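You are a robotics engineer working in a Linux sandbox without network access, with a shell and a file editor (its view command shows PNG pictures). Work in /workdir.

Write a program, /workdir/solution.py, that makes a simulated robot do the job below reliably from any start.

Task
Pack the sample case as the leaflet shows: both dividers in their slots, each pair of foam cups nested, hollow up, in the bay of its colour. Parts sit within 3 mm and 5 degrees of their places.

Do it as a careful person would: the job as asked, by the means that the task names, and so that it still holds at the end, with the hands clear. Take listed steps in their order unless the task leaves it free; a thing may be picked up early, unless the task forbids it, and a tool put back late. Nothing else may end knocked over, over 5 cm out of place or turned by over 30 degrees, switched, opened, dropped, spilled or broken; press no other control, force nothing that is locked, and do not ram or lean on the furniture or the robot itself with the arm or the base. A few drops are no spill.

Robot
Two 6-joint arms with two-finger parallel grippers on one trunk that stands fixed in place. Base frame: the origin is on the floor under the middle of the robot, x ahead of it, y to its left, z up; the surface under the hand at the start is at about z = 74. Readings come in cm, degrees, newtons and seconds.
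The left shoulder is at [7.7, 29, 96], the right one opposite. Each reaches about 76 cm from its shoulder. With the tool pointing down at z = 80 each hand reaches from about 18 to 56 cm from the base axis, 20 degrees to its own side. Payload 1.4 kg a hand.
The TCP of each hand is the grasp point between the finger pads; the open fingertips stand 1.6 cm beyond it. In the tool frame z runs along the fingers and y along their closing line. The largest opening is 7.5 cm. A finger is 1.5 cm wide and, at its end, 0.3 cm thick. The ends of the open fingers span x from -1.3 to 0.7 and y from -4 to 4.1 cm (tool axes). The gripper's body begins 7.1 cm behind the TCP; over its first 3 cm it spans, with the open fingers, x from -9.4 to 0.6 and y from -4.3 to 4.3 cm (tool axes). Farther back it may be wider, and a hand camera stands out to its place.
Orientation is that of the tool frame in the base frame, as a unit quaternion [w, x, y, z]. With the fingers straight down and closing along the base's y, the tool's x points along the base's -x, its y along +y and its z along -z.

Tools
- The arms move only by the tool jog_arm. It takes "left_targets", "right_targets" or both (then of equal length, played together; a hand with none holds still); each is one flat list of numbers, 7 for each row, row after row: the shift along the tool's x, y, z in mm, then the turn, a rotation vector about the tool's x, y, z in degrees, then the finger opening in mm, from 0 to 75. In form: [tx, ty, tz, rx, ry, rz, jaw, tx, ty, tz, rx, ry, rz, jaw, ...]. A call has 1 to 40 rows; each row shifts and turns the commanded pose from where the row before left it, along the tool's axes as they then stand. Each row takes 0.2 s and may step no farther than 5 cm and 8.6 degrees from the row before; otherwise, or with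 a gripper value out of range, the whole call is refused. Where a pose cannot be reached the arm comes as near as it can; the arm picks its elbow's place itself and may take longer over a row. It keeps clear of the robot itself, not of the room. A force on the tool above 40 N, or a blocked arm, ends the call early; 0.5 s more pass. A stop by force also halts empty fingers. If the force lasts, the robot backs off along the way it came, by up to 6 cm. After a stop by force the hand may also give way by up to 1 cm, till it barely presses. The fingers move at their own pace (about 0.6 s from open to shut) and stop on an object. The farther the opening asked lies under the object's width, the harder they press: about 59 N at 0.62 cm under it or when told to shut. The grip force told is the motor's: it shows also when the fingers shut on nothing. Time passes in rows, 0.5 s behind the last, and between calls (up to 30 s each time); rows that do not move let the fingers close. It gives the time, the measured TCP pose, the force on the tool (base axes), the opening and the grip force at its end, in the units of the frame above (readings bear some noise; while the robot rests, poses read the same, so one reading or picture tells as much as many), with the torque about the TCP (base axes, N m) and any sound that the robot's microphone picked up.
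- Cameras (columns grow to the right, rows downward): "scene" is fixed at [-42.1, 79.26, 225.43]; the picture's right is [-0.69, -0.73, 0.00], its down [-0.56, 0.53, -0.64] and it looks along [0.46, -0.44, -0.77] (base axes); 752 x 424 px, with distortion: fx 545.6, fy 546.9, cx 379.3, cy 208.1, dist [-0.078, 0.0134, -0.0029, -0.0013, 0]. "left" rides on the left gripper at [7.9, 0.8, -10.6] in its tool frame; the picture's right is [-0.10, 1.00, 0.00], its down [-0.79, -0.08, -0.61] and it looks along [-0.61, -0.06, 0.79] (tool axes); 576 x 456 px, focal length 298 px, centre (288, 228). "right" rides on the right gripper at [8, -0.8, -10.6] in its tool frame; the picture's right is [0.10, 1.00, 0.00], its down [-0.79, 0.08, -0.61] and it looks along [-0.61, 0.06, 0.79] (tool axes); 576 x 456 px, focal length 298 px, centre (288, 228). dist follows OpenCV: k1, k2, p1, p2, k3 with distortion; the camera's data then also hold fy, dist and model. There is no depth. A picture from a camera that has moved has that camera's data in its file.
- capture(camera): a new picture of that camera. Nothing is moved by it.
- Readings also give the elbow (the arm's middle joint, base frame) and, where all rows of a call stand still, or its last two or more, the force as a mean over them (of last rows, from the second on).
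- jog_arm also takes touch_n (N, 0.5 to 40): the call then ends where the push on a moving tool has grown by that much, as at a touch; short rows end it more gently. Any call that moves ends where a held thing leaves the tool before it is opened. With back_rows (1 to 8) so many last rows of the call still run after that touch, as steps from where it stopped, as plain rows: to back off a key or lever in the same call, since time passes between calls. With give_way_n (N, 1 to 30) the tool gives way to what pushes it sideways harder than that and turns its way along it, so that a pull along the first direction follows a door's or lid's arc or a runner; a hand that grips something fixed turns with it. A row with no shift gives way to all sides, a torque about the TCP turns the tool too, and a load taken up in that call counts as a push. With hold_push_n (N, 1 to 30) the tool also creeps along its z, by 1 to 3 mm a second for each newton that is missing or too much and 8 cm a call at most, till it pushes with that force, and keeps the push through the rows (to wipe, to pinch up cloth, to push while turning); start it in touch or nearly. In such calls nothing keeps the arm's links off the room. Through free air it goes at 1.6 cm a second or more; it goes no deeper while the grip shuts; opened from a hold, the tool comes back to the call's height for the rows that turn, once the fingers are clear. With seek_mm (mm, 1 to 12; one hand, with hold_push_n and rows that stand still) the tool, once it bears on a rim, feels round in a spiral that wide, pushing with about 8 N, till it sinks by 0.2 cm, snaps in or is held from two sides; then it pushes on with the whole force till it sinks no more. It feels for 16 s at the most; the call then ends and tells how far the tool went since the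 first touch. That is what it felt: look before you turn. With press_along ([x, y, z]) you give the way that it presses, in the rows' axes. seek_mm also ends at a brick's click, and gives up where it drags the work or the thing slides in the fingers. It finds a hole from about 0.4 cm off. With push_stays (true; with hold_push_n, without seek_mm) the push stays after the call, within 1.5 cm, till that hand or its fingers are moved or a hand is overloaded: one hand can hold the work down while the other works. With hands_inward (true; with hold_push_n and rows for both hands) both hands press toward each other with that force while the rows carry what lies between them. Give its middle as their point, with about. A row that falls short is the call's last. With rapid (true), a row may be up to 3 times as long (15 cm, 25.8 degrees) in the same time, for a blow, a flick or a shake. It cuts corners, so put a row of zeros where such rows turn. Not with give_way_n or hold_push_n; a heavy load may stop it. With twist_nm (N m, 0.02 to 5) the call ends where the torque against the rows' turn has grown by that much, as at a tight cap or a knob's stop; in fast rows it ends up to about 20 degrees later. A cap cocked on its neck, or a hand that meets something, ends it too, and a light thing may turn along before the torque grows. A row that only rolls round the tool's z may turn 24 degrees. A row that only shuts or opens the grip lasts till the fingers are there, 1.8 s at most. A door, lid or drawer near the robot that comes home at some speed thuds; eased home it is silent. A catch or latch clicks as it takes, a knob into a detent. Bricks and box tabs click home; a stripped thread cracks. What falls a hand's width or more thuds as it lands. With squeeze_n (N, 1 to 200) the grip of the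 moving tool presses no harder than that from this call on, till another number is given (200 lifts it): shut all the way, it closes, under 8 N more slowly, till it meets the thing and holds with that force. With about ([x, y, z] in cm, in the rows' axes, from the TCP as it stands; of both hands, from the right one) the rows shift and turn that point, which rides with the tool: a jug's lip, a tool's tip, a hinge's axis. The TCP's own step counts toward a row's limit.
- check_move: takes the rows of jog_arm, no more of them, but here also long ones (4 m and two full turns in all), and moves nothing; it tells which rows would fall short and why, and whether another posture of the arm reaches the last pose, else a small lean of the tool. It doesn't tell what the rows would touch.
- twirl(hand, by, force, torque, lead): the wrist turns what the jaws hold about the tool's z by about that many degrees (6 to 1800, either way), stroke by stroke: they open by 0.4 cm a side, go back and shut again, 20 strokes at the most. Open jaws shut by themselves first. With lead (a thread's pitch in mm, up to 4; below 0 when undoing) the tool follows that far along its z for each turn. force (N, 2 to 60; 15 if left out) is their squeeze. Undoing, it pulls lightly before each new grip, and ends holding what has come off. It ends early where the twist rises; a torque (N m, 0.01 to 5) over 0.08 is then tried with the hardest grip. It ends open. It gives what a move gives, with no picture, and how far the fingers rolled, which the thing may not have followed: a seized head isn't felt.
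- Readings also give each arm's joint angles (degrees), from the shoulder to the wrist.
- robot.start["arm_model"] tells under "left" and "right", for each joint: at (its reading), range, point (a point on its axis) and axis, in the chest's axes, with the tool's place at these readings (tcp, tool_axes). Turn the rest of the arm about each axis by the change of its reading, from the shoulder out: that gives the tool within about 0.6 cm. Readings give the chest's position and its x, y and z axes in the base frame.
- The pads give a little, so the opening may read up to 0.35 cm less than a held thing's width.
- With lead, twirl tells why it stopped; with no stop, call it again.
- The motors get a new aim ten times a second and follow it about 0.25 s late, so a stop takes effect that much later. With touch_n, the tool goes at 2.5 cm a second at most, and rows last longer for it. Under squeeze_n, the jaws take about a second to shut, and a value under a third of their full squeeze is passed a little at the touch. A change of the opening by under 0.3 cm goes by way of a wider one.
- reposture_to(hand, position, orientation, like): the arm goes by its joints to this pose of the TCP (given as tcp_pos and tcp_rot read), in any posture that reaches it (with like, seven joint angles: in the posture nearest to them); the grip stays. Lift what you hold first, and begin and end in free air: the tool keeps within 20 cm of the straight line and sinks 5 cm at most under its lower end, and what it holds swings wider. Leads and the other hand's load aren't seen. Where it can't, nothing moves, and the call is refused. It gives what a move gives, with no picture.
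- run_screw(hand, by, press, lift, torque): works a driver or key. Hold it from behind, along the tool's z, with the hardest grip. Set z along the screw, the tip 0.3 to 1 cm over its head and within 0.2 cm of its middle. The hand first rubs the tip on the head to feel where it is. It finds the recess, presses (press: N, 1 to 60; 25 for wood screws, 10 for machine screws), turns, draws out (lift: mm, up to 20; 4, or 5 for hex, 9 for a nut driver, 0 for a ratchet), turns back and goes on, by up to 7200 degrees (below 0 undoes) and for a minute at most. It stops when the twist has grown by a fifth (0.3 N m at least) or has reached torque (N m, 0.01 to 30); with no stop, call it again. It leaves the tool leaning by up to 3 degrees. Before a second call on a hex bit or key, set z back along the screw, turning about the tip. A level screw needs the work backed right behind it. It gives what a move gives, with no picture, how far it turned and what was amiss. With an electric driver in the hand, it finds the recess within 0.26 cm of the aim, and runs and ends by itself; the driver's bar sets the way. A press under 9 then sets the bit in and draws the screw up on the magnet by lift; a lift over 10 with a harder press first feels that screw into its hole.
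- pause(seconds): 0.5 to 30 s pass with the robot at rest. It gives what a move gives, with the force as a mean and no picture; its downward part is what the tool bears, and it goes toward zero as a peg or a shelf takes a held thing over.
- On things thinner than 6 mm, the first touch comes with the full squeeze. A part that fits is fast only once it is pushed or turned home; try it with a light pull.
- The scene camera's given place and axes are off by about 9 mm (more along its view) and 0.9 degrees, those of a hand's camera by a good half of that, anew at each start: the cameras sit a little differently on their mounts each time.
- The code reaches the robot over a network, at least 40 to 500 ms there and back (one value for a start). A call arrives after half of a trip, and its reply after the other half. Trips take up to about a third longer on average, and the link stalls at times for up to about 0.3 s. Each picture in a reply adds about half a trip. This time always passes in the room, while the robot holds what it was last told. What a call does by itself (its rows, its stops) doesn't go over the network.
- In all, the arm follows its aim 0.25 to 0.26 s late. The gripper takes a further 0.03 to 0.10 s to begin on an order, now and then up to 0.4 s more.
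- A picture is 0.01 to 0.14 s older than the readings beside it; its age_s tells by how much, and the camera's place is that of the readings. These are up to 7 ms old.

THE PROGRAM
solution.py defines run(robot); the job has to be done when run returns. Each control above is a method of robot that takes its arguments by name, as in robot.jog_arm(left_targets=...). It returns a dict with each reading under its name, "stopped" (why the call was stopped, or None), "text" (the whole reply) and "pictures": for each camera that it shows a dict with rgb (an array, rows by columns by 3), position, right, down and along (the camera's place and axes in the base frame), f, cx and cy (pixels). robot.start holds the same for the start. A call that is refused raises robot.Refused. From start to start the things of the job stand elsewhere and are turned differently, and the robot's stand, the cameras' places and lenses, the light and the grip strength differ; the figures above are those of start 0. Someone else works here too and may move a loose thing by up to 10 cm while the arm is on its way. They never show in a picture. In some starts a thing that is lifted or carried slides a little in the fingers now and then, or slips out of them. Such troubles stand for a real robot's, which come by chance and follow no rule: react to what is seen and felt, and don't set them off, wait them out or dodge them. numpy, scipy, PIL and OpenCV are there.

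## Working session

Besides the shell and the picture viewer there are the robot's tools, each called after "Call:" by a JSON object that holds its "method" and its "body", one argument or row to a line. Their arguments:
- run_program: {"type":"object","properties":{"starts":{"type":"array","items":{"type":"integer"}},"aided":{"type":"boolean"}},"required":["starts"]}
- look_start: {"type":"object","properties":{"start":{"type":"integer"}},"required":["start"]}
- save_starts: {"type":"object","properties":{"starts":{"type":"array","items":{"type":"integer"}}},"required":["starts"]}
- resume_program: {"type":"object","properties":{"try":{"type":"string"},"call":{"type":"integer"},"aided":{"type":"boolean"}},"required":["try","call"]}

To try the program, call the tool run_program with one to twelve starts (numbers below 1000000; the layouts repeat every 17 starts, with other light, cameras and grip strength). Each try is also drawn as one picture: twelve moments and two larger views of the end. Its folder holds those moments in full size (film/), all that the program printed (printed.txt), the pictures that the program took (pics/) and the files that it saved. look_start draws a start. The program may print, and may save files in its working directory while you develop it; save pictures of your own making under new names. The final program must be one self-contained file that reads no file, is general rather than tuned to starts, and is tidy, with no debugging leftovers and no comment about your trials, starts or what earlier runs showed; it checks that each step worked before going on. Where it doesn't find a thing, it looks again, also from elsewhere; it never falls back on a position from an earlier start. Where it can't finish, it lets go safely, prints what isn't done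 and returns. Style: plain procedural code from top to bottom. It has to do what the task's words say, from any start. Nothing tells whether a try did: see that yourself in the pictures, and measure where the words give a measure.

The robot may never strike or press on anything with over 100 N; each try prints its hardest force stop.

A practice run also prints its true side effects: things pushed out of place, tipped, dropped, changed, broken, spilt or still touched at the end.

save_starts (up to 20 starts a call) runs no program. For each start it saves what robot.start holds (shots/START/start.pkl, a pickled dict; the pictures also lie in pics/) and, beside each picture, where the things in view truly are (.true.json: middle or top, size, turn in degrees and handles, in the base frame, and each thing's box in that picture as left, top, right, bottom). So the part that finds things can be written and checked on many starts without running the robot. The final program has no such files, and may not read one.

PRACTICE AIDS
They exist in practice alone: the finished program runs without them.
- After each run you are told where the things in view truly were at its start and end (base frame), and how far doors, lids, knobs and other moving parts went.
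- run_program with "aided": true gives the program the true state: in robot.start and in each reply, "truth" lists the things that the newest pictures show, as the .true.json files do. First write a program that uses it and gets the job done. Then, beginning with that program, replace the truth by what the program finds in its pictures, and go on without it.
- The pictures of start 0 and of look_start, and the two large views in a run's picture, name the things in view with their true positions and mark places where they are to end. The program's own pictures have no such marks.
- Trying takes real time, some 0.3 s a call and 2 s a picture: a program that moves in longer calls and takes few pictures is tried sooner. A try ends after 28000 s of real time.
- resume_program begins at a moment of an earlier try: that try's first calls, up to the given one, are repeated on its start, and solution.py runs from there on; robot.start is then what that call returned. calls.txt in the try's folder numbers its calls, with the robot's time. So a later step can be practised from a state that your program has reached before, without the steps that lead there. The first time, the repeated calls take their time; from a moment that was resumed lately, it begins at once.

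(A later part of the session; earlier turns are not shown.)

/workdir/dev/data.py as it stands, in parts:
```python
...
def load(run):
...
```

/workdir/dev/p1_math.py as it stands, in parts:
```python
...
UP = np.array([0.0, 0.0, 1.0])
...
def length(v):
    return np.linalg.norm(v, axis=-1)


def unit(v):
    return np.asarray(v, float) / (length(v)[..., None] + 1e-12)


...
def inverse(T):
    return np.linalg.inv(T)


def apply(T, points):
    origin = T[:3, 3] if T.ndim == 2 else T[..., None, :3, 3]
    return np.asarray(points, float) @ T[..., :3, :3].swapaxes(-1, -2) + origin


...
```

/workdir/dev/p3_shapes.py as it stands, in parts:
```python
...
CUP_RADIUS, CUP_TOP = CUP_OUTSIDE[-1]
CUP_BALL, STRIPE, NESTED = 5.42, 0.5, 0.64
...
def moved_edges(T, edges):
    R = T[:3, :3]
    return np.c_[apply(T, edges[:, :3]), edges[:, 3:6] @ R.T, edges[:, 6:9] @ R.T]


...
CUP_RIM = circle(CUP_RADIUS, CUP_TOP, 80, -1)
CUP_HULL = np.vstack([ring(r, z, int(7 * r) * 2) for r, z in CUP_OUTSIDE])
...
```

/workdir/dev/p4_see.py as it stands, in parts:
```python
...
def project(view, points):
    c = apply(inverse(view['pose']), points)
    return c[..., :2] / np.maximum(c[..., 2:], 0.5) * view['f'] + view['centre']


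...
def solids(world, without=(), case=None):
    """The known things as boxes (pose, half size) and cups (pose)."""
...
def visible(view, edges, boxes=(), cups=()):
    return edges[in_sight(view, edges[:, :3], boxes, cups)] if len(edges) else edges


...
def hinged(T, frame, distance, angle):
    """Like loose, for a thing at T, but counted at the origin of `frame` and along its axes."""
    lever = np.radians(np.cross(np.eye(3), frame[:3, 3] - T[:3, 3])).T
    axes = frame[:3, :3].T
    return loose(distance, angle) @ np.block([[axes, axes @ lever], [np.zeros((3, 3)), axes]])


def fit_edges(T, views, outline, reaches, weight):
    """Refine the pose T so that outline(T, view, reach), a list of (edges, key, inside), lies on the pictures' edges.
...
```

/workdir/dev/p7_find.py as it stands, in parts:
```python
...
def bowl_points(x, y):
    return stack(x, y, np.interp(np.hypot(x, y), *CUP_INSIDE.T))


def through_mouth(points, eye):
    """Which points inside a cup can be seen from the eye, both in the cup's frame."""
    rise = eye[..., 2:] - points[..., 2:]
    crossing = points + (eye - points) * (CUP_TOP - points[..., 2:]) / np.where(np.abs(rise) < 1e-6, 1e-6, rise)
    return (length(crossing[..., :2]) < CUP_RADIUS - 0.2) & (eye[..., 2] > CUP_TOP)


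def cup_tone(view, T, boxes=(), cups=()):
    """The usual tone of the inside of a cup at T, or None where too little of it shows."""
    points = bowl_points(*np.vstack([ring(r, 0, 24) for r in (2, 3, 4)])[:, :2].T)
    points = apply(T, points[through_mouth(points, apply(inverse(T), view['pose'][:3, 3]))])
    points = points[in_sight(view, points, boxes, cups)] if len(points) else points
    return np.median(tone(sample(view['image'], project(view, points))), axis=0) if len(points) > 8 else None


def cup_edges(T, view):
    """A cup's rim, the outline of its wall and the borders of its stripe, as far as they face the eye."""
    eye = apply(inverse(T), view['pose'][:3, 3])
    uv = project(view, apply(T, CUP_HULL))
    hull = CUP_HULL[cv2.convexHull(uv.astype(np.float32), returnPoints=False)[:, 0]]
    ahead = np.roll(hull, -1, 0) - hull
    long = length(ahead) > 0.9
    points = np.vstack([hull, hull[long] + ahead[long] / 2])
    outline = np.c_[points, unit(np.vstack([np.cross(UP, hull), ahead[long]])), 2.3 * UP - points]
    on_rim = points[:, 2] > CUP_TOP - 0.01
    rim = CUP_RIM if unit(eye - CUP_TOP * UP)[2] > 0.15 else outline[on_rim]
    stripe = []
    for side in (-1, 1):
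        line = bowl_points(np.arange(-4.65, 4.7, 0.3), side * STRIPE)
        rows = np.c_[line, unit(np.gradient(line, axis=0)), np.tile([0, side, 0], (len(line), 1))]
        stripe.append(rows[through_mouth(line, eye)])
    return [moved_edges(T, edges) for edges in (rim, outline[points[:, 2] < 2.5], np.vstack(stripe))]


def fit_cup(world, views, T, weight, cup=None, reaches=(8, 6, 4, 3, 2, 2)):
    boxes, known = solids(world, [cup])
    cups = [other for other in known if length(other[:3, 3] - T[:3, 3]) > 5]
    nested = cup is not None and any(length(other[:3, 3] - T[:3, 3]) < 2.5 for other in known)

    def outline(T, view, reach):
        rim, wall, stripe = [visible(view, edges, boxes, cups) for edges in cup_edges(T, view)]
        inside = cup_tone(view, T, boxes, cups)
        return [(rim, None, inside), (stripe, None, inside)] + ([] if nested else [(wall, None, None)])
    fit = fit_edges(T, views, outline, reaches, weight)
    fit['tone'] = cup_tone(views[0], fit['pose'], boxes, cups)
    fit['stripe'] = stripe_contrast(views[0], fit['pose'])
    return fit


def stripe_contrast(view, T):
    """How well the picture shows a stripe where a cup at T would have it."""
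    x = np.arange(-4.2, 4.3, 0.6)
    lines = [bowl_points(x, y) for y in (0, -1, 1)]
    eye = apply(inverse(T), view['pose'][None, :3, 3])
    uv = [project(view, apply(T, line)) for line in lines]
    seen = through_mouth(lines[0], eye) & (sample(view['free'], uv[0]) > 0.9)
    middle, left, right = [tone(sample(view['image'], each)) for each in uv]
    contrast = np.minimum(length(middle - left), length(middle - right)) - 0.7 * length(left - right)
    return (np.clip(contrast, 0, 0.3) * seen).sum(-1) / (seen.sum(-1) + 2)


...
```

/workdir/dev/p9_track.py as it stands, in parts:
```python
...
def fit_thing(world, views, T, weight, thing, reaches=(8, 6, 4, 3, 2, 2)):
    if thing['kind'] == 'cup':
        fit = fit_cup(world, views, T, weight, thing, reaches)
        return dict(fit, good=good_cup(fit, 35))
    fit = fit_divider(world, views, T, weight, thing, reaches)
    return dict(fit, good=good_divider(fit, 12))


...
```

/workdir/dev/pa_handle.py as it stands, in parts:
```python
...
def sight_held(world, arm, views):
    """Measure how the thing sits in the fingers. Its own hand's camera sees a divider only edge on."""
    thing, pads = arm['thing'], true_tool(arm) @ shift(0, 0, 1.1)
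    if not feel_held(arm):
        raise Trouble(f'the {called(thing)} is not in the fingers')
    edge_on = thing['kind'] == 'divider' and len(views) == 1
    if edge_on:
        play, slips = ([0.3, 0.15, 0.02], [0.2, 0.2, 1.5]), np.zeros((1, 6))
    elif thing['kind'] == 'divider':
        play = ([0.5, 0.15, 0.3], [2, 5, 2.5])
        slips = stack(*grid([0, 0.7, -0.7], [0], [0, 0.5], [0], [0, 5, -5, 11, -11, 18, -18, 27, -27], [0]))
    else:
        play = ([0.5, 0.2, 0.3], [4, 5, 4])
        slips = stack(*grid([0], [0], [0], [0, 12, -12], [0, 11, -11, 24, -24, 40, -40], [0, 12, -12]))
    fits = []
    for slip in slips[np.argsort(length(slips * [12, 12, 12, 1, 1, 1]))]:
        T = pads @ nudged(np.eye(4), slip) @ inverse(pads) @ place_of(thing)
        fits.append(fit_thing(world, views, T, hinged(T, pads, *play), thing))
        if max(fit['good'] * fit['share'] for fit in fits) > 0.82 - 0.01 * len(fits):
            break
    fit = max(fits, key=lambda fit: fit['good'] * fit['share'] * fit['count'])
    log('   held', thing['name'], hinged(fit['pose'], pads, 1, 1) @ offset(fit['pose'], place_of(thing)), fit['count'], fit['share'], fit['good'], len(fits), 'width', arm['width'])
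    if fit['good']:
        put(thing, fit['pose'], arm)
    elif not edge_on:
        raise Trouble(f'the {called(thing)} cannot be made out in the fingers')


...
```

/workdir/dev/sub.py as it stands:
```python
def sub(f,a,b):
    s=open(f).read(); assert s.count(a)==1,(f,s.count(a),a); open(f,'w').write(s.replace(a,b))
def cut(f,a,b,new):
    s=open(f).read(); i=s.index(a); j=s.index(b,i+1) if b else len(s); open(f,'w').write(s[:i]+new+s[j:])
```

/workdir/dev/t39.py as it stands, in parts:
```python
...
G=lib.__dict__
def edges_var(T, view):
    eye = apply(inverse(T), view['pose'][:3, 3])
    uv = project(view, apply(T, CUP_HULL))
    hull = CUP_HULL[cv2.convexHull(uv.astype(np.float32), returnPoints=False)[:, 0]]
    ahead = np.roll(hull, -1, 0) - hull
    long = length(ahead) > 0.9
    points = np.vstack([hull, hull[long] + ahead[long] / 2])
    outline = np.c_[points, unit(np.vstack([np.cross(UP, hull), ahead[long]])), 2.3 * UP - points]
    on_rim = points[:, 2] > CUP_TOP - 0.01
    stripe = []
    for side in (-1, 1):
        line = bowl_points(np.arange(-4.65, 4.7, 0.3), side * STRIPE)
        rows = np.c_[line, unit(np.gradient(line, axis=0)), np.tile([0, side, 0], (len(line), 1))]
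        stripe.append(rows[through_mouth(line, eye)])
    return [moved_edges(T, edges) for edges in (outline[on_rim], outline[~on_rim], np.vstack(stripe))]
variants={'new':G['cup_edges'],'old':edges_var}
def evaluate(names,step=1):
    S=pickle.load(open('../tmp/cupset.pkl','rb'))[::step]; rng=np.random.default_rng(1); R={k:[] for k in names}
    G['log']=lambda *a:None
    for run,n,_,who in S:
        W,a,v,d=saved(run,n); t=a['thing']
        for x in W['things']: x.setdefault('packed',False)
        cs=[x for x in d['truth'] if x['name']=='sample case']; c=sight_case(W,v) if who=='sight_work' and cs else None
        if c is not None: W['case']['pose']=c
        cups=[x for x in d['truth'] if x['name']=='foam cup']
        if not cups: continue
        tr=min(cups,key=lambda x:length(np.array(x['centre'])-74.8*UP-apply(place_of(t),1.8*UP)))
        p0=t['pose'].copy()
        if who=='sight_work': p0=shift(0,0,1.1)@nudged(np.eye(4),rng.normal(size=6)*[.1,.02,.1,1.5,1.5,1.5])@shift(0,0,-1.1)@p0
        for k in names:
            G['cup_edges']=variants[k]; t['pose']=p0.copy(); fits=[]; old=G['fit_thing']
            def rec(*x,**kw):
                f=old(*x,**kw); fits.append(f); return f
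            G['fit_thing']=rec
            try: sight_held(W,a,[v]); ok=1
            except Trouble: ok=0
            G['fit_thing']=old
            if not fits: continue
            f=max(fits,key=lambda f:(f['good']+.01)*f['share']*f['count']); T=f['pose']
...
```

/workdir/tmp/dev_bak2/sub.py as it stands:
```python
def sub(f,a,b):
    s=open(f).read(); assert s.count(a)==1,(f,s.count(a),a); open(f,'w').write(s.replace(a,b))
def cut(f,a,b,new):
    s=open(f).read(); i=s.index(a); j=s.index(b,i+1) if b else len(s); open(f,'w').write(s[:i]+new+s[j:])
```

View /workdir/tmp/m.png

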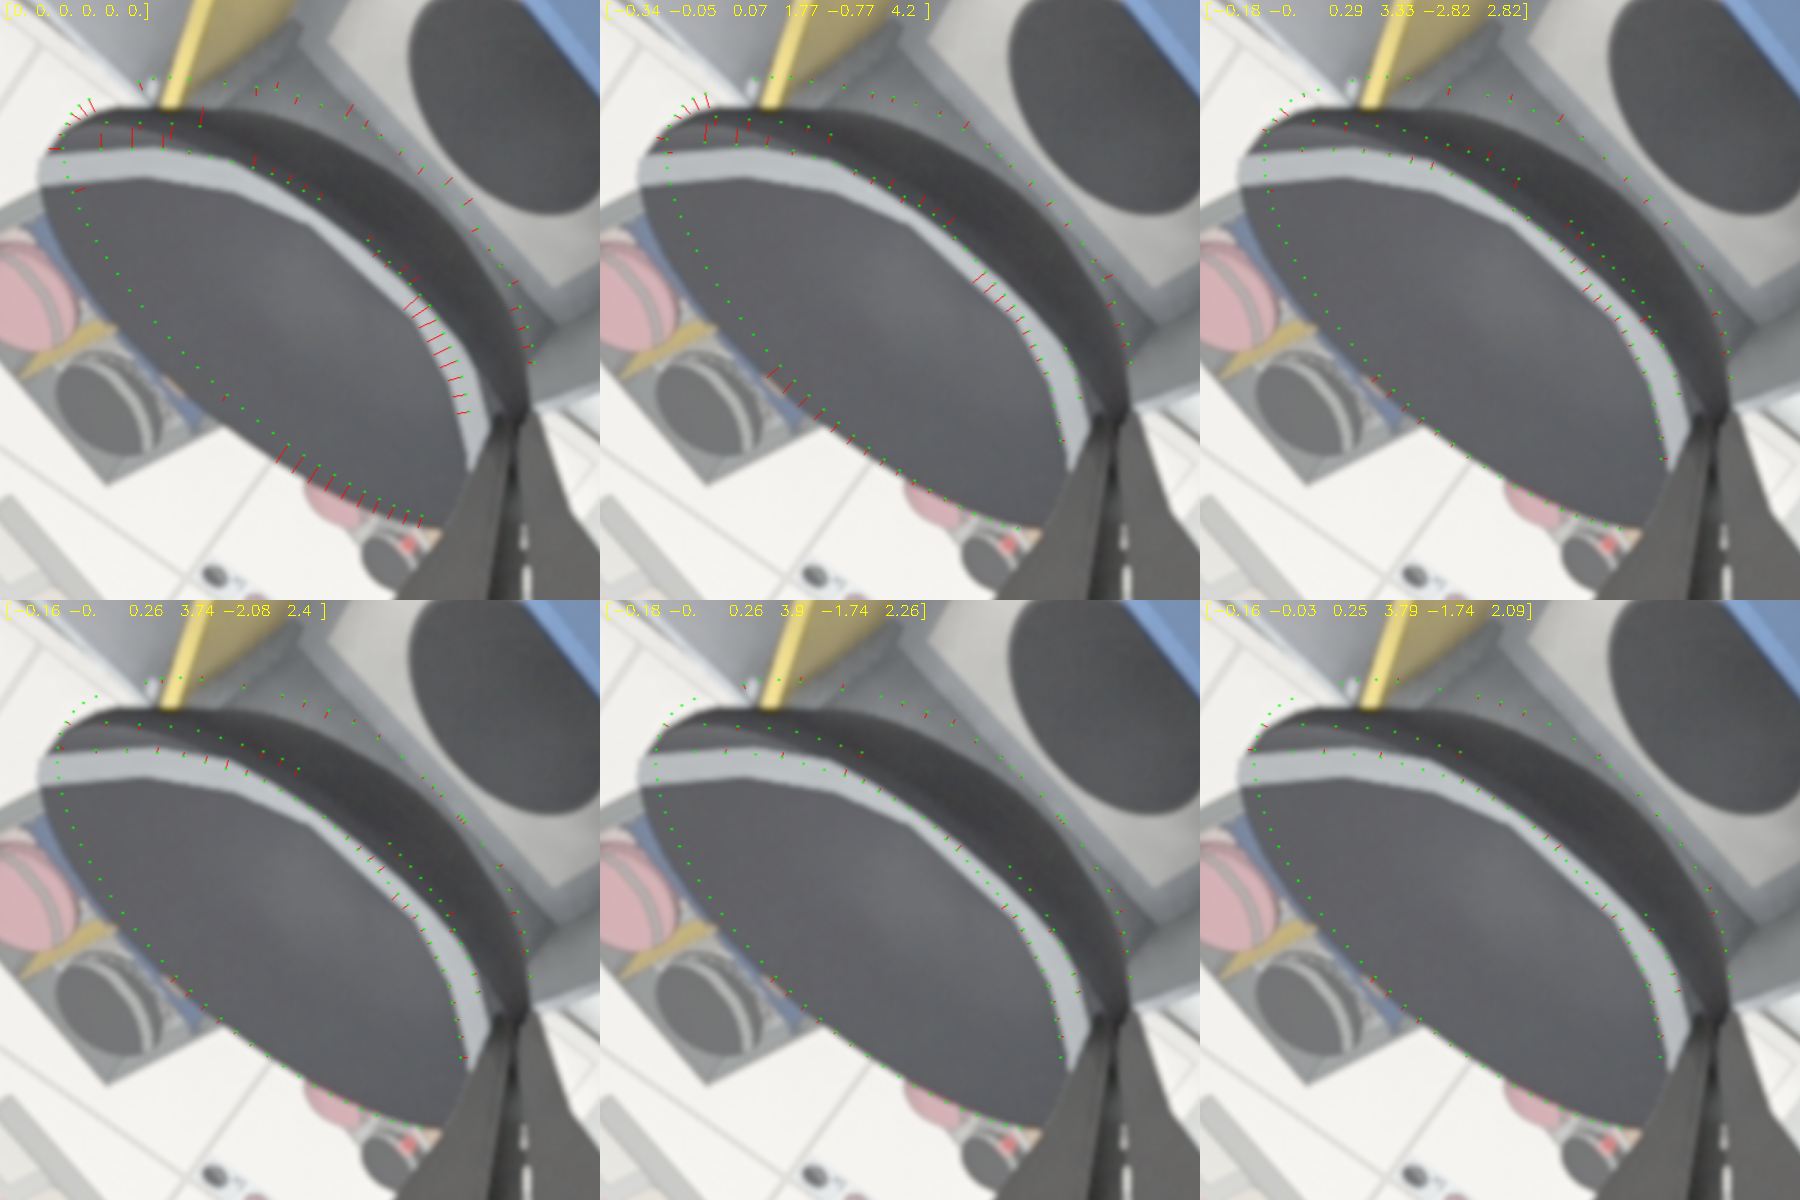

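```bash
cd /workdir/dev; cp -r /workdir/dev /workdir/tmp/dev_bak3; python3 - <<'E'
from sub import *
cut('p7_find.py','def cup_edges','def stripe_contrast','''def cup_edges(T, view):
    """A cup's outline along its rim and along its wall, the borders of its stripe, and the soft edge of its near rim."""
    eye = apply(inverse(T), view['pose'][:3, 3])
    uv = project(view, apply(T, CUP_HULL))
    hull = CUP_HULL[cv2.convexHull(uv.astype(np.float32), returnPoints=False)[:, 0]]
    ahead = np.roll(hull, -1, 0) - hull
    long = length(ahead) > 0.9
    points = np.vstack([hull, hull[long] + ahead[long] / 2])
    outline = np.c_[points, unit(np.vstack([np.cross(UP, hull), ahead[long]])), 2.3 * UP - points]
    on_rim = points[:, 2] > CUP_TOP - 0.01
    stripe = []
    for side in (-1, 1):
        line = bowl_points(np.arange(-4.65, 4.7, 0.3), side * STRIPE)
        rows = np.c_[line, unit(np.gradient(line, axis=0)), np.tile([0, side, 0], (len(line), 1))]
        stripe.append(rows[through_mouth(line, eye)])
    near = CUP_RIM[length(CUP_RIM[:, None, :3] - points[on_rim]).min(1, initial=9) > 0.3]
    return [moved_edges(T, edges) for edges in (outline[on_rim], outline[~on_rim], np.vstack(stripe), near)]


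def fit_cup(world, views, T, weight, cup=None, reaches=(8, 6, 4, 3, 2, 2)):
    """Fit a cup. One that is nested shows no wall of its own, so that its near rim has to stand in."""
    boxes, known = solids(world, [cup])
    cups = [other for other in known if length(other[:3, 3] - T[:3, 3]) > 5]
    nested = cup is not None and any(length(other[:3, 3] - T[:3, 3]) < 2.5 for other in known)

    def outline(T, view, reach):
        rim, wall, stripe, near = [visible(view, edges, boxes, cups) for edges in cup_edges(T, view)]
        inside = cup_tone(view, T, boxes, cups)
        parts = [(rim, None, inside), (stripe, None, inside)]
        if nested and reach < NEAR_N or reach < NEAR:
            parts.append((near, None, inside))
        if not nested and reach < WALL:
            parts.append((wall, None, None))
        return parts
    fit = fit_edges(T, views, outline, reaches, weight)
    fit['tone'] = cup_tone(views[0], fit['pose'], boxes, cups)
    fit['stripe'] = stripe_contrast(views[0], fit['pose'])
    return fit
NEAR_N, NEAR, WALL, HELD = 99, 0, 99, (8, 6, 4, 3, 2, 2)


''')
sub('pa_handle.py',"fits.append(fit_thing(world, views, T, hinged(T, pads, *play), thing))","fits.append(fit_thing(world, views, T, hinged(T, pads, *play), thing, HELD))")
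cut('t39.py','def edges_var','def evaluate','''variants={'a':dict(NEAR_N=99,NEAR=0,WALL=99,HELD=(22,14,9,6,4,3,2,2)),
'b':dict(NEAR_N=99,NEAR=0,WALL=10,HELD=(22,14,9,6,4,3,2,2)),
'c':dict(NEAR_N=5,NEAR=2.5,WALL=10,HELD=(22,14,9,6,4,3,2,2)),
'd':dict(NEAR_N=5,NEAR=0,WALL=15,HELD=(30,20,14,9,6,4,3,2,2)),
}
''')
sub('t39.py',"G['cup_edges']=variants[k]","G.update(variants[k])")
sub('t39.py',"[.1,.02,.1,1.5,1.5,1.5]","[.15,.02,.15,3,3,3]")
E
export OMP_NUM_THREADS=1; (time python3 t39.py 2 a b) > ../tmp/o1.txt 2>&1 & (time python3 t39.py 2 c d) > ../tmp/o2.txt 2>&1; wait; cat ../tmp/o1.txt ../tmp/o2.txt | sed 's/np.float64//g'
```

```text
a n 157 fail 0 share pct [0.78 0.81 0.89 0.93] fits 1.2
   rms tilt,yaw,x,y,z [0.6  0.51 0.09 0.13 0.09] 95% [1.01 1.1  0.16 0.28 0.14] max [2.52 1.52 0.38 0.63 0.64] mean [ 0.08 -0.2   0.01 -0.04 -0.03]
   low [('17:7:64', (0.73)), ('17:7:62', (0.78)), ('17:7:60', (0.79)), ('17:27:75', (0.79)), ('17:7:67', (0.8)), ('17:0:214', (0.81)), ('17:0:233', (0.81)), ('17:0:263', (0.81))]
b n 157 fail 0 share pct [0.78 0.81 0.9  0.93] fits 1.2
   rms tilt,yaw,x,y,z [0.51 0.52 0.09 0.1  0.09] 95% [0.87 1.05 0.16 0.17 0.14] max [2.51 1.34 0.38 0.62 0.66] mean [ 0.03 -0.22  0.01 -0.03 -0.03]
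   low [('17:7:64', (0.76)), ('17:0:245', (0.78)), ('17:7:62', (0.78)), ('17:7:60', (0.79)), ('17:7:67', (0.79)), ('17:0:214', (0.81)), ('17:27:75', (0.81)), ('17:0:243', (0.81))]

real	1m0.804s
user	0m57.942s
sys	0m0.321s
c n 157 fail 0 share pct [0.75 0.81 0.86 0.9 ] fits 1.3
   rms tilt,yaw,x,y,z [0.41 0.51 0.09 0.09 0.08] 95% [0.61 0.96 0.19 0.21 0.1 ] max [2.46 1.45 0.39 0.43 0.66] mean [ 0.03 -0.23 -0.01 -0.02 -0.  ]
   low [('17:7:62', (0.72)), ('17:7:64', (0.72)), ('17:20:104', (0.77)), ('17:0:214', (0.77)), ('17:7:60', (0.78)), ('17:7:67', (0.79)), ('17:20:134', (0.8)), ('17:0:253', (0.81))]
d n 157 fail 0 share pct [0.78 0.82 0.9  0.94] fits 1.1
   rms tilt,yaw,x,y,z [0.53 0.51 0.09 0.1  0.09] 95% [0.91 1.04 0.16 0.18 0.14] max [2.52 1.32 0.38 0.62 0.66] mean [ 0.04 -0.22  0.01 -0.03 -0.03]
   low [('17:7:64', (0.74)), ('17:7:62', (0.78)), ('17:0:245', (0.79)), ('17:7:67', (0.79)), ('17:7:60', (0.79)), ('17:27:75', (0.81)), ('17:0:243', (0.81)), ('17:0:214', (0.82))]

real	1m1.877s
user	0m59.763s
sys	0m0.206s
```

```bash
cd /workdir/dev; python3 - <<'E'
import pickle,numpy as np
np.set_printoptions(precision=2,suppress=True,linewidth=170)
r=np.array(pickle.load(open('../tmp/ev_c.pkl','rb'))['c'])
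print(r[(np.nan_to_num(np.abs(r[:,6:9])).max(1)>0.22)|(np.abs(r[:,4])>1.2)])
E
grep -n "TROUBLE\|INSPECT\|^move\|at grip\|release" ../runs/017_start0/log.txt | cut -c1-150 | sed -n 1,150p
```

```text
[[  1.     0.91 123.     1.     0.54   0.2    0.02   0.28   0.03   0.    15.     2.    96.  ]
 [  1.     0.94 115.     1.     0.64  -0.69  -0.23   0.05   0.03   1.    15.     2.   225.  ]
 [  1.     0.91 115.     1.     0.23  -0.25  -0.23  -0.01   0.04   1.    15.     2.   233.  ]
 [  1.     0.91 115.     1.     0.17  -0.12   0.08   0.43   0.03   2.    17.     0.   204.  ]
 [  1.     0.77  96.     6.    -1.3   -1.3    0.06  -0.37   0.03   2.    17.     0.   214.  ]
 [  1.     0.82  97.     2.    -2.46  -0.56  -0.39  -0.4    0.12   2.    17.     0.   243.  ]
 [  1.     0.83  89.     1.     0.79  -0.56   0.02  -0.23  -0.02   2.    17.     0.   257.  ]
 [  1.     0.87 102.     1.     0.03  -0.75   0.15  -0.04   0.66   2.    17.     0.   263.  ]]
51:move blue divider right 0.21
56:   at grip [ 0.12 -0.07 -0.01 -0.05 -0.1   0.1 ] 0.25
94:INSPECT blue divider 0 True [0.02 0.06] [-0.05 -0.01  0.    0.14  0.3   0.12] 73 0.83
95:move yellow divider right 0.23
100:   at grip [ 0.05  0.07 -0.02 -0.05 -0.28 -0.17] 0.26
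168:INSPECT yellow divider 0 True [0.06 0.04] [-0.    0.06  0.05  0.04  0.01 -0.07] 87 0.97
169:move black cup right 2.01
174:   at grip [ 0.07  0.08  0.16  0.09 -0.13  0.1 ] 0.2
189:   release [ 0.03  0.03 -0.03 -0.03 -0.21 -0.05] lift 0.1 gap 0.18 az [-0.77 -0.64]
192:INSPECT black cup 0 True [0.08] [ 0.06  0.05 -0.02  0.23  0.17 -0.03] 122 0.92
193:move pink cup left 2.08
198:   at grip [ 0.08  0.06 -0.01  0.12 -0.2  -0.1 ] 0.2
213:   release [ 0.02 -0.02 -0.01 -0.04 -0.06  0.06] lift 0.1 gap 0.12 az [-0.65  0.76]
216:INSPECT pink cup 0 True [0.2] [ 0.16  0.11 -0.06 -0.08  0.07  0.23] 105 0.97
217:move beige cup right 2.01
222:   at grip [ 0.   -0.13  0.07  0.09 -0.09 -0.27] 0.18
237:   release [ 0.04  0.03  0.01  0.21 -0.08  0.06] lift 0.1 gap 0.17 az [ 0.63 -0.78]
240:INSPECT beige cup 0 True [0.14] [-0.04  0.15 -0.02  0.29 -0.04  0.28] 115 0.97
241:move white cup left 2.01
246:   at grip [ 0.09  0.14 -0.01  0.18 -0.03  0.15] 0.21
269:   release [ 0.01 -0.02  0.01 -0.19 -0.12  0.09] lift 0.1 gap 0.18 az [-0.74  0.67]
272:INSPECT white cup 0 True [0.24] [ 0.16 -0.17 -0.06  0.19  0.05  0.47] 126 0.98
273:move black cup right 2.07
278:   at grip [-0.12  0.05 -0.06  0.17  0.24 -0.16] 0.3
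293:   release [-0.02 -0.01 -0.06 -0.05  0.14  0.  ] lift 0.36 gap 0.13 az [ 0.31 -0.95]
296:INSPECT black cup 1 False [0.34 0.38 0.34] [-0.11 -0.38 -0.1  -0.18  0.86  1.99] 105 0.93
299:INSPECT black cup 1 False [0.39 0.42 0.36] [-0.15 -0.41 -0.17 -0.46  0.83  1.81] 135 0.95
300:move black cup right 2.87
305:   at grip [0.12 0.06 0.08 0.26 0.07 0.02] 0.02
306:TROUBLE the fingers did not shut on the black cup as they should
309:INSPECT blue divider 0 True [0.01 0.01] [ 0.    0.01 -0.    0.07 -0.07 -0.  ] 60 0.97
310:INSPECT yellow divider 0 True [0.02 0.02] [-0.01  0.02  0.04  0.05  0.02  0.  ] 84 1.0
311:INSPECT pink cup 0 True [0.26] [ 0.18  0.18 -0.08 -0.09  0.    0.04] 135 1.0
312:INSPECT beige cup 0 True [0.16] [-0.03  0.18 -0.03  0.59 -0.08  0.27] 113 1.0
313:INSPECT white cup 0 True [0.19] [ 0.1  -0.18 -0.11 -0.3  -0.06  0.35] 135 1.0
316:INSPECT unseen black cup 46 0.32 0.02 [ 1.86  0.   -0.03]
319:INSPECT unseen black cup 33 0.23 0.02 [ 1.91 -0.   -0.04]
322:INSPECT unseen black cup 41 0.28 0.0 [ 1.93 -0.   -0.04]
364:INSPECT unseen black cup 41 0.34 0.0 [ 1.81 -0.06 -0.06]
367:INSPECT unseen black cup 48 0.31 0.0 [ 2.04 -0.07 -0.06]
370:INSPECT unseen black cup 59 0.48 0.18 [ 1.87 -0.06 -0.08]
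375:INSPECT unseen black cup 64 0.62 0.08 None
378:INSPECT black cup 0 False [2.39] [  4.15   1.51   2.6   30.82 -45.5  -30.76] 109 0.89
379:move black cup left 0.0
384:   at grip [ 0.02 -0.03 -0.03  0.32 -0.05  0.01] 0.0
385:TROUBLE the fingers did not shut on the black cup as they should
388:INSPECT blue divider 0 True [0.04 0.05] [-0.03  0.04  0.04 -0.06  0.17  0.07] 62 0.98
389:INSPECT yellow divider 0 True [0.02 0.07] [ 0.01 -0.04  0.04  0.1  -0.04 -0.15] 81 0.96
390:INSPECT pink cup 0 True [0.29] [ 0.18  0.19 -0.   -0.75  0.24  0.05] 135 1.0
391:INSPECT beige cup 0 True [0.23] [-0.02  0.21 -0.04 -0.43  0.13  0.14] 115 1.0
392:INSPECT white cup 0 True [0.13] [ 0.08 -0.13  0.05 -1.13  0.31  0.24] 135 1.0
396:INSPECT black cup 0 False [1.52] [ -1.33  -2.26   1.04 -26.71  -7.79 -82.27] 138 0.9
397:move black cup left 0.0
402:   at grip [ 0.1  -0.01  0.08  0.04 -0.03 -0.16] 0.23
405:TROUBLE the black cup cannot be made out in the fingers
408:INSPECT blue divider 0 True [0.03 0.04] [-0.02  0.03  0.03 -0.01  0.2   0.11] 59 0.95
409:INSPECT yellow divider 0 True [0.02 0.06] [ 0.01 -0.03  0.04  0.1  -0.04 -0.12] 80 0.98
410:INSPECT pink cup 0 False [0.3] [ 0.19  0.19 -0.01 -0.76  0.3   0.07] 138 1.0
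411:INSPECT beige cup 0 True [0.23] [-0.02  0.2  -0.04 -0.54  0.07  0.17] 100 1.0
412:INSPECT white cup 0 True [0.13] [ 0.09 -0.14  0.05 -1.36  0.26  0.22] 129 1.0
415:INSPECT pink cup 0 False [0.3] [ 0.16  0.25 -0.12  0.12  0.33  0.37] 144 1.0
426:   release [ 0.02 -0.   -0.03 -0.33  0.03  0.25] lift 0.1 gap 1.66 az [-0.55 -0.84]
429:INSPECT black cup 0 False [1.4] [ -0.74  -2.13   0.35 -18.69 -10.67 -86.26] 138 0.91
430:move black cup right 0.0
435:   at grip [ 0.03  0.14  0.13  0.21  0.17 -0.06] 0.27
447:   release [-0.01 -0.04 -0.02 -0.06  0.08  0.02] lift 0.1 gap 1.96 az [-0.8 -0.6]
448:move pink cup right 2.2
453:   at grip [ 0.06 -0.11 -0.08 -0.21 -0.29 -0.16] 0.21
459:TROUBLE the pink cup cannot be made out in the fingers
462:INSPECT blue divider 0 True [0.07 0.04] [-0.04 -0.01  0.02  0.08 -0.25 -0.12] 53 0.95
463:INSPECT yellow divider 0 True [0.08 0.04] [-0.02  0.02  0.1  -0.05  0.39  0.08] 92 1.0
464:INSPECT beige cup 0 True [0.15] [-0.09  0.14  0.07  0.29  0.2   0.33] 144 1.0
465:INSPECT white cup 0 True [0.17] [ 0.06 -0.16 -0.   -0.24  0.32  0.27] 123 1.0
476:   release [-0.04  0.01 -0.03 -0.09  0.05  0.12] lift 0.1 gap 1.87 az [-0.78 -0.63]
477:move black cup left 2.21
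482:   at grip [ 0.02  0.06 -0.09 -0.03  0.38  0.15] 0.23
505:   release [ 0.08 -0.03  0.04 -0.01 -0.22  0.13] lift 0.1 gap 0.16 az [-0.74  0.67]
508:INSPECT black cup 0 True [0.13] [0.12 0.01 0.02 0.12 0.23 0.04] 130 0.92
509:move pink cup right 2.01
514:   at grip [ 0.07  0.1   0.07 -0.1  -0.23  0.11] 0.22
529:   release [ 0.   -0.01 -0.05  0.09 -0.03 -0.15] lift 0.1 gap 0.18 az [-0.74  0.68]
532:INSPECT pink cup 0 True [0.13] [ 0.08 -0.09 -0.06  0.21  0.19 -0.18] 134 0.98
533:move black cup left 0.5
538:TROUBLE the fingers do not get to the black cup
541:INSPECT blue divider 0 True [0.04 0.03] [-0.04  0.01  0.03  0.27 -0.03 -0.02] 60 0.97
542:INSPECT yellow divider 0 True [0.03 0.03] [-0.02  0.02  0.04  0.02  0.07 -0.  ] 86 1.0
543:INSPECT black cup 0 True [0.2] [ 0.2   0.01 -0.03 -0.18 -0.02 -0.34] 137 0.95
544:INSPECT pink cup 0 True [0.12] [ 0.06 -0.11 -0.1  -0.02  0.03 -0.43] 136 1.0
545:INSPECT beige cup 0 True [0.15] [-0.03  0.16  0.01  0.33  0.11  0.26] 117 1.0
546:INSPECT white cup 0 True [0.19] [ 0.1  -0.17 -0.07 -0.26  0.23  0.39] 143 0.99
548:move black cup right 0.5
553:   at grip [ 0.02 -0.05  0.06 -0.12 -0.05 -0.01] 0.19
568:   release [-0.09 -0.06 -0.09 -0.1   0.11  0.01] lift 0.37 gap 0.76 az [-0.76  0.65]
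571:INSPECT black cup 1 True [0.23 0.2  0.06] [-0.28 -0.    0.01 -0.82  2.62 -0.01] 126 0.96
572:move pink cup right 0.88
577:   at grip [ 0.07  0.1  -0.05  0.19  0.08  0.22] 0.39
596:   release [ 0.09  0.01  0.07  0.09 -0.05 -0.13] lift 0.4 gap 0.64 az [-0.79 -0.62]
599:INSPECT pink cup 1 True [0.14 0.2  0.21] [ 0.19  0.01 -0.16 -0.96  0.12 -0.14] 114 0.98
600:move beige cup right 0.25
605:   at grip [ 0.13  0.06  0.18  0.06 -0.43 -0.13] 0.32
624:   release [-0.02  0.03  0.01 -0.22  0.41  0.02] lift 0.44 gap 0.48 az [ 0.53 -0.85]
627:INSPECT beige cup 1 False [0.04 0.1  0.11] [ 0.07 -0.05 -0.07  0.21  0.42 -4.12] 108 1.0
630:INSPECT beige cup 1 False [0.04 0.1  0.1 ] [ 0.08  0.04 -0.04  0.15  0.41 -4.31] 143 0.99
631:move beige cup right 1.71
636:   at grip [-0.04  0.04 -0.03  0.03 -0.21 -0.  ] 0.26
648:   release [ 0.01  0.17  0.02  0.28 -0.31  0.16] lift 0.1 gap 1.92 az [-0.74 -0.68]
651:INSPECT unseen beige cup 29 0.2 0.0 [2.48 0.03 0.04]
654:INSPECT unseen beige cup 30 0.21 0.0 [2.55 0.03 0.03]
657:INSPECT unseen beige cup 27 0.19 0.0 [2.52 0.03 0.04]
658:move beige cup left 2.01
661:TROUBLE the beige cup is not where it was
664:INSPECT blue divider 0 True [0.06 0.03] [-0.05  0.    0.03  0.12  0.05 -0.1 ] 75 0.99
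665:INSPECT yellow divider 0 True [0.02 0.03] [-0.02  0.02  0.03  0.02  0.02  0.02] 87 1.0
666:INSPECT black cup 1 True [0.16 0.15 0.09] [-0.2   0.04 -0.06 -0.72  2.02 -0.27] 139 0.97
667:INSPECT pink cup 1 True [0.15 0.2  0.17] [ 0.17 -0.11 -0.15 -0.73  0.11 -0.16] 132 1.0
668:INSPECT white cup 0 True [0.19] [ 0.09 -0.18 -0.07 -0.31  0.25  0.41] 143 0.99
671:move beige cup right 2.22
676:   at grip [ 0.07  0.05 -0.    0.3  -0.1  -0.41] 0.46
699:   release [ 0.06  0.03 -0.04  0.33 -0.09 -0.09] lift 0.1 gap 0.11 az [-0.65 -0.76]
702:INSPECT beige cup 0 False [0.56] [ 0.16 -0.23  0.64  2.18 -0.93 -1.04] 98 0.8
705:INSPECT beige cup 0 False [0.51] [ 0.16  0.22  0.59  0.14  0.14 -0.31] 140 0.97
706:move beige cup right 0.25
711:   at grip [-0.03 -0.2  -0.09 -0.36  0.15 -0.3 ] 0.34
723:   release [ 0.09  0.09  0.01  0.08 -0.03 -0.07] lift 0.1 gap 3.0 az [-0.59 -0.8 ]
724:move beige cup right 2.21
727:TROUBLE the beige cup is not where it was
730:INSPECT blue divider 0 True [0.03 0.03] [-0.04  0.01  0.02  0.21  0.05 -0.01] 74 0.97
731:INSPECT yellow divider 0 True [0.02 0.03] [-0.01  0.02  0.04  0.02 -0.01  0.01] 84 1.0
732:INSPECT black cup 1 True [0.13 0.13 0.1 ] [-0.17  0.05 -0.09 -0.73  1.86 -0.28] 140 0.97
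733:INSPECT pink cup 1 True [0.15 0.19 0.16] [ 0.18 -0.09 -0.14 -0.69  0.06 -0.44] 134 1.0
734:INSPECT white cup 0 True [0.2] [ 0.11 -0.19 -0.08 -0.57  0.07  0.34] 135 1.0
737:move beige cup left 2.58
742:   at grip [-0.05  0.    0.07  0.02 -0.01  0.02] 0.34
765:   release [-0.03  0.    0.08  0.05  0.26 -0.05] lift 0.1 gap 0.24 az [0.7  0.71]
768:INSPECT beige cup 0 False [0.47] [-0.11  0.    0.55  0.38 -0.13  0.08] 110 0.96
771:INSPECT beige cup 0 False [0.53] [-0.1   0.05  0.61  0.65 -0.02  0.  ] 142 0.99
772:move beige cup right 0.25
777:   at grip [-0.03  0.06 -0.03 -0.04 -0.09 -0.02] 0.38
792:   release [-0.04  0.02 -0.1  -0.25  0.05 -0.25] lift 0.1 gap 2.37 az [-0.06 -1.  ]
793:move beige cup right 2.01
798:TROUBLE the beige cup is not where it was
801:INSPECT blue divider 0 True [0.05 0.03] [-0.04 -0.01  0.01  0.15  0.06 -0.07] 74 0.97
802:INSPECT yellow divider 0 True [0.03 0.03] [-0.01  0.02  0.04  0.02  0.    0.01] 84 1.0
803:INSPECT black cup 1 True [0.13 0.14 0.11] [-0.18  0.04 -0.08 -0.88  1.75 -0.51] 137 0.95
804:INSPECT pink cup 1 True [0.14 0.18 0.15] [ 0.17 -0.09 -0.13 -0.67  0.06 -0.39] 133 1.0
805:INSPECT white cup 0 True [0.19] [ 0.09 -0.18 -0.07 -0.41  0.22  0.37] 139 1.0
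808:move beige cup right 4.01
813:   at grip [ 0.02 -0.12 -0.14 -0.25  0.14 -0.33] 0.46
832:   release [-0.08  0.03  0.01  0.17  0.24  0.04] lift 0.1 gap 0.05 az [ 0.63 -0.78]
835:INSPECT beige cup 0 False [0.48] [-0.09 -0.09  0.56 -0.08  0.05 -1.07] 117 0.96
```

```bash
cd /workdir/dev; cat tr.py; sed -n 273,306p ../runs/017_start0/log.txt | cut -c1-170; sed -n 600,657p ../runs/017_start0/log.txt | cut -c1-170
```

```text
# true poses of cups in the case whenever they change
from lib import *
run=sys.argv[1]; last={}
for f in sorted(glob.glob(f'/workdir/runs/{run}/view*.pkl')):
    d=pickle.load(open(f,'rb')); tr=d['truth']
    if not tr: continue
    if isinstance(tr,dict): tr=tr.get('things',tr)
    c=[t for t in tr if t['name']=='sample case']
    if c: C=c[0]
    out={}
    for t in tr:
        if t['name'] in('foam cup',) and max(abs(t['centre'][0]-C['centre'][0]),abs(t['centre'][1]-C['centre'][1]))<11 and t['centre'][2]<78.6:
            e=(np.array(t['centre'])-C['centre'])@turn(z=C['yaw']+90)[:3,:3]; k=(e[0]<0)*2+(e[1]<0); 
            out.setdefault(k,[]).append('%s(%.1f %.1f %.1f y%d t%d)'%(BAY_NAMES[k][:2],t['centre'][2],*(e[:2]-5.8*np.sign(e[:2])),wrap(t['yaw']-C['yaw'],90),t['tilt']))
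    s=' '.join(' '.join(sorted(v)) for k,v in out.items() if sorted(v)!=last.get(k))
    if s: print(f[-7:-4],d['who'][:16].ljust(16),C['centre'][:2],C['yaw'],s)
    last.update({k:sorted(v) for k,v in out.items()})
move black cup right 2.07
[view 89] right sight_resting<pick_up<take
   resting black [-0.34  0.02 -0.04 -0.24  0.34  0.17] 122 0.92 True
[view 90] right sight_resting<pick_up<take
   resting black [ 0.03 -0.    0.11 -0.08 -0.02  0.11] 107 0.84 True
   at grip [-0.12  0.05 -0.06  0.17  0.24 -0.16] 0.3
[view 91] right pick_up<take<next_step
   held black [-0.09  0.01 -0.12 -2.76 -0.25 -3.64] 112 0.96 True 1 width 0.3
   deliver [0.93  inf]
[view 92] right sight_work<set_down<deliver
   case [ 0.01  0.08  0.14  0.55 -0.01  0.21] 121 0.86 0.79 1
   held black [ 0.01  0.   -0.02 -0.07  0.19 -0.  ] 109 0.93 True 1 width 0.3
[view 93] right sight_work<steer<set_down
   case [ 0.09  0.21 -0.13 -0.43 -0.49 -0.21] 131 0.91 0.84 1
   held black [-0.01  0.   -0.01  0.01 -0.08  0.03] 107 0.91 True 1 width 0.3
   at 4.37 miss 0.33 [-0.12 -0.3   0.03  0.06  0.55  0.14] tool [-0.04 -0.07 -0.06 -0.37  0.1   0.  ]
[view 94] right sight_work<steer<set_down
   case [ 0.05 -0.02  0.04  0.07  0.07  0.09] 135 0.8 0.69 5
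   held black [ 0.03 -0.05  0.13 -0.27 -0.16  0.05] 94 0.94 True 1 width 0.3
   at 0.8 miss 0.07 [-0.04  0.04 -0.03  0.08 -0.17 -0.08] tool [ 0.01 -0.04 -0.02 -0.16 -0.04  0.06]
   release [-0.02 -0.01 -0.06 -0.05  0.14  0.  ] lift 0.36 gap 0.13 az [ 0.31 -0.95]
[view 95] right set_down<deliver<next_step
   case [ 0.06 -0.09 -0.06 -0.07  0.05 -0.17] 194 0.82 0.74 1
INSPECT black cup 1 False [0.34 0.38 0.34] [-0.11 -0.38 -0.1  -0.18  0.86  1.99] 105 0.93
[view 96] left look_at<inspect_closely<next_step
   case [ 0.06 -0.08 -0.06  0.09  0.1   0.15] 349 0.97 0.94 1
INSPECT black cup 1 False [0.39 0.42 0.36] [-0.15 -0.41 -0.17 -0.46  0.83  1.81] 135 0.95
move black cup right 2.87
[view 97] right sight_resting<pick_up<take
   resting black [-0.16  0.16  0.09  0.09  0.28 -0.03] 127 0.96 True
[view 98] right sight_resting<pick_up<take
   resting black [ 0.02 -0.05  0.    0.04  0.02  0.14] 119 0.97 True
   at grip [0.12 0.06 0.08 0.26 0.07 0.02] 0.02
TROUBLE the fingers did not shut on the black cup as they should
move beige cup right 0.25
[view 190] right sight_resting<pick_up<take
   resting beige [-0.13 -0.08  0.06  0.2   0.14 -0.25] 116 0.88 True
[view 191] right sight_resting<pick_up<take
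   resting beige [-0.02  0.01 -0.01  0.02  0.01  0.05] 115 0.9 True
   at grip [ 0.13  0.06  0.18  0.06 -0.43 -0.13] 0.32
[view 192] right pick_up<take<next_step
   held beige [-0.   -0.12 -0.17 -2.63  0.04  4.44] 96 0.86 True 1 width 0.32
   deliver [ 0. inf]
[view 193] right sight_work<set_down<deliver
   case [-0.2   0.27 -0.17 -0.16 -0.18  0.  ] 155 0.91 0.86 1
   held beige [-0.13  0.14 -0.03  1.22  0.99  0.38] 100 0.89 True 1 width 0.32
[view 194] right sight_work<steer<set_down
   case [ 0.14 -0.09  0.11  0.1  -0.05 -0.17] 115 0.88 0.84 1
   held beige [-0.02  0.05 -0.04  0.05  0.01 -0.06] 95 0.85 True 1 width 0.32
   at 4.25 miss 0.28 [-0.18  0.09 -0.29  0.06 -0.06  0.24] tool [-0.03 -0.   -0.19  0.19 -0.05  0.02]
[view 195] right sight_work<steer<set_down
   case [-0.04 -0.03 -0.1   0.03  0.13  0.04] 116 0.97 0.92 1
   held beige [ 0.   -0.    0.07  0.01 -0.18  0.06] 89 0.92 True 1 width 0.3
   at 0.8 miss 0.17 [ 0.09  0.13  0.09  0.11 -0.21 -0.15] tool [ 0.05  0.03 -0.02  0.06  0.    0.03]
[view 196] right sight_work<steer<set_down
   case [ 0.01 -0.02 -0.01 -0.01  0.    0.01] 115 0.94 0.89 1
   held beige [-0.01 -0.    0.01  0.04 -0.09  0.07] 88 0.91 True 1 width 0.3
   at 0.8 miss 0.12 [ 0.08  0.07  0.05  0.11 -0.15 -0.25] tool [ 0.05  0.02  0.03  0.09 -0.11 -0.12]
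   release [-0.02  0.03  0.01 -0.22  0.41  0.02] lift 0.44 gap 0.48 az [ 0.53 -0.85]
[view 197] right set_down<deliver<next_step
   case [-0.    0.04  0.1  -0.03 -0.06 -0.01] 175 0.95 0.9 1
INSPECT beige cup 1 False [0.04 0.1  0.11] [ 0.07 -0.05 -0.07  0.21  0.42 -4.12] 108 1.0
[view 198] left look_at<inspect_closely<next_step
   case [ 0.19 -0.1  -0.11 -0.11  0.03  0.23] 262 0.99 0.96 1
INSPECT beige cup 1 False [0.04 0.1  0.1 ] [ 0.08  0.04 -0.04  0.15  0.41 -4.31] 143 0.99
move beige cup right 1.71
[view 199] right sight_resting<pick_up<take
   resting beige [-0.31  0.07 -0.01  0.19  0.43  0.2 ] 124 0.98 True
[view 200] right sight_resting<pick_up<take
   resting beige [0.05 0.03 0.02 0.01 0.01 0.  ] 118 0.98 True
   at grip [-0.04  0.04 -0.03  0.03 -0.21 -0.  ] 0.26
[view 201] right pick_up<take<next_step
   held beige [ 0.03 -0.09  0.13 -4.82 -0.39  2.93] 112 0.9 True 1 width 0.28
   deliver [ inf  inf 0.   0.    inf  inf  inf  inf  inf  inf 0.04  inf  inf  inf  inf  inf]
[view 202] right sight_work<set_down<deliver
   held beige [ 0.    0.03 -0.03  0.88  0.22 -0.02] 114 0.91 True 1 width 0.28
[view 203] right sight_work<steer<set_down
   held beige [-0.01 -0.01  0.03  0.07 -0.05  0.09] 116 0.93 True 1 width 0.28
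   at 5.45 miss 0.26 [-0.14 -0.21 -0.1  -0.62  0.41  0.11] tool [-0.11 -0.16 -0.01 -0.57  0.36  0.22]
[view 204] right sight_work<steer<set_down
   held beige [ 0.   -0.02 -0.01  0.04 -0.01 -0.14] 115 0.92 True 1 width 0.28
   at 0.8 miss 0.06 [ 0.04  0.02  0.03 -0.2  -0.03 -0.11] tool [ 0.05  0.06  0.04 -0.11 -0.01 -0.22]
   release [ 0.01  0.17  0.02  0.28 -0.31  0.16] lift 0.1 gap 1.92 az [-0.74 -0.68]
[view 205] left look_at<inspect_closely<next_step
   case [-0.05  0.   -0.02  0.04  0.06 -0.01] 257 0.98 0.94 1
INSPECT unseen beige cup 29 0.2 0.0 [2.48 0.03 0.04]
[view 206] left look_at<inspect_closely<next_step
   case [-0.07  0.21 -0.06 -0.03  0.01  0.01] 284 0.91 0.86 1
INSPECT unseen beige cup 30 0.21 0.0 [2.55 0.03 0.03]
[view 207] left look_at<inspect_closely<next_step
   case [-0.18 -0.24  0.14 -0.18 -0.2  -0.16] 285 0.95 0.92 1
INSPECT unseen beige cup 27 0.19 0.0 [2.52 0.03 0.04]
```

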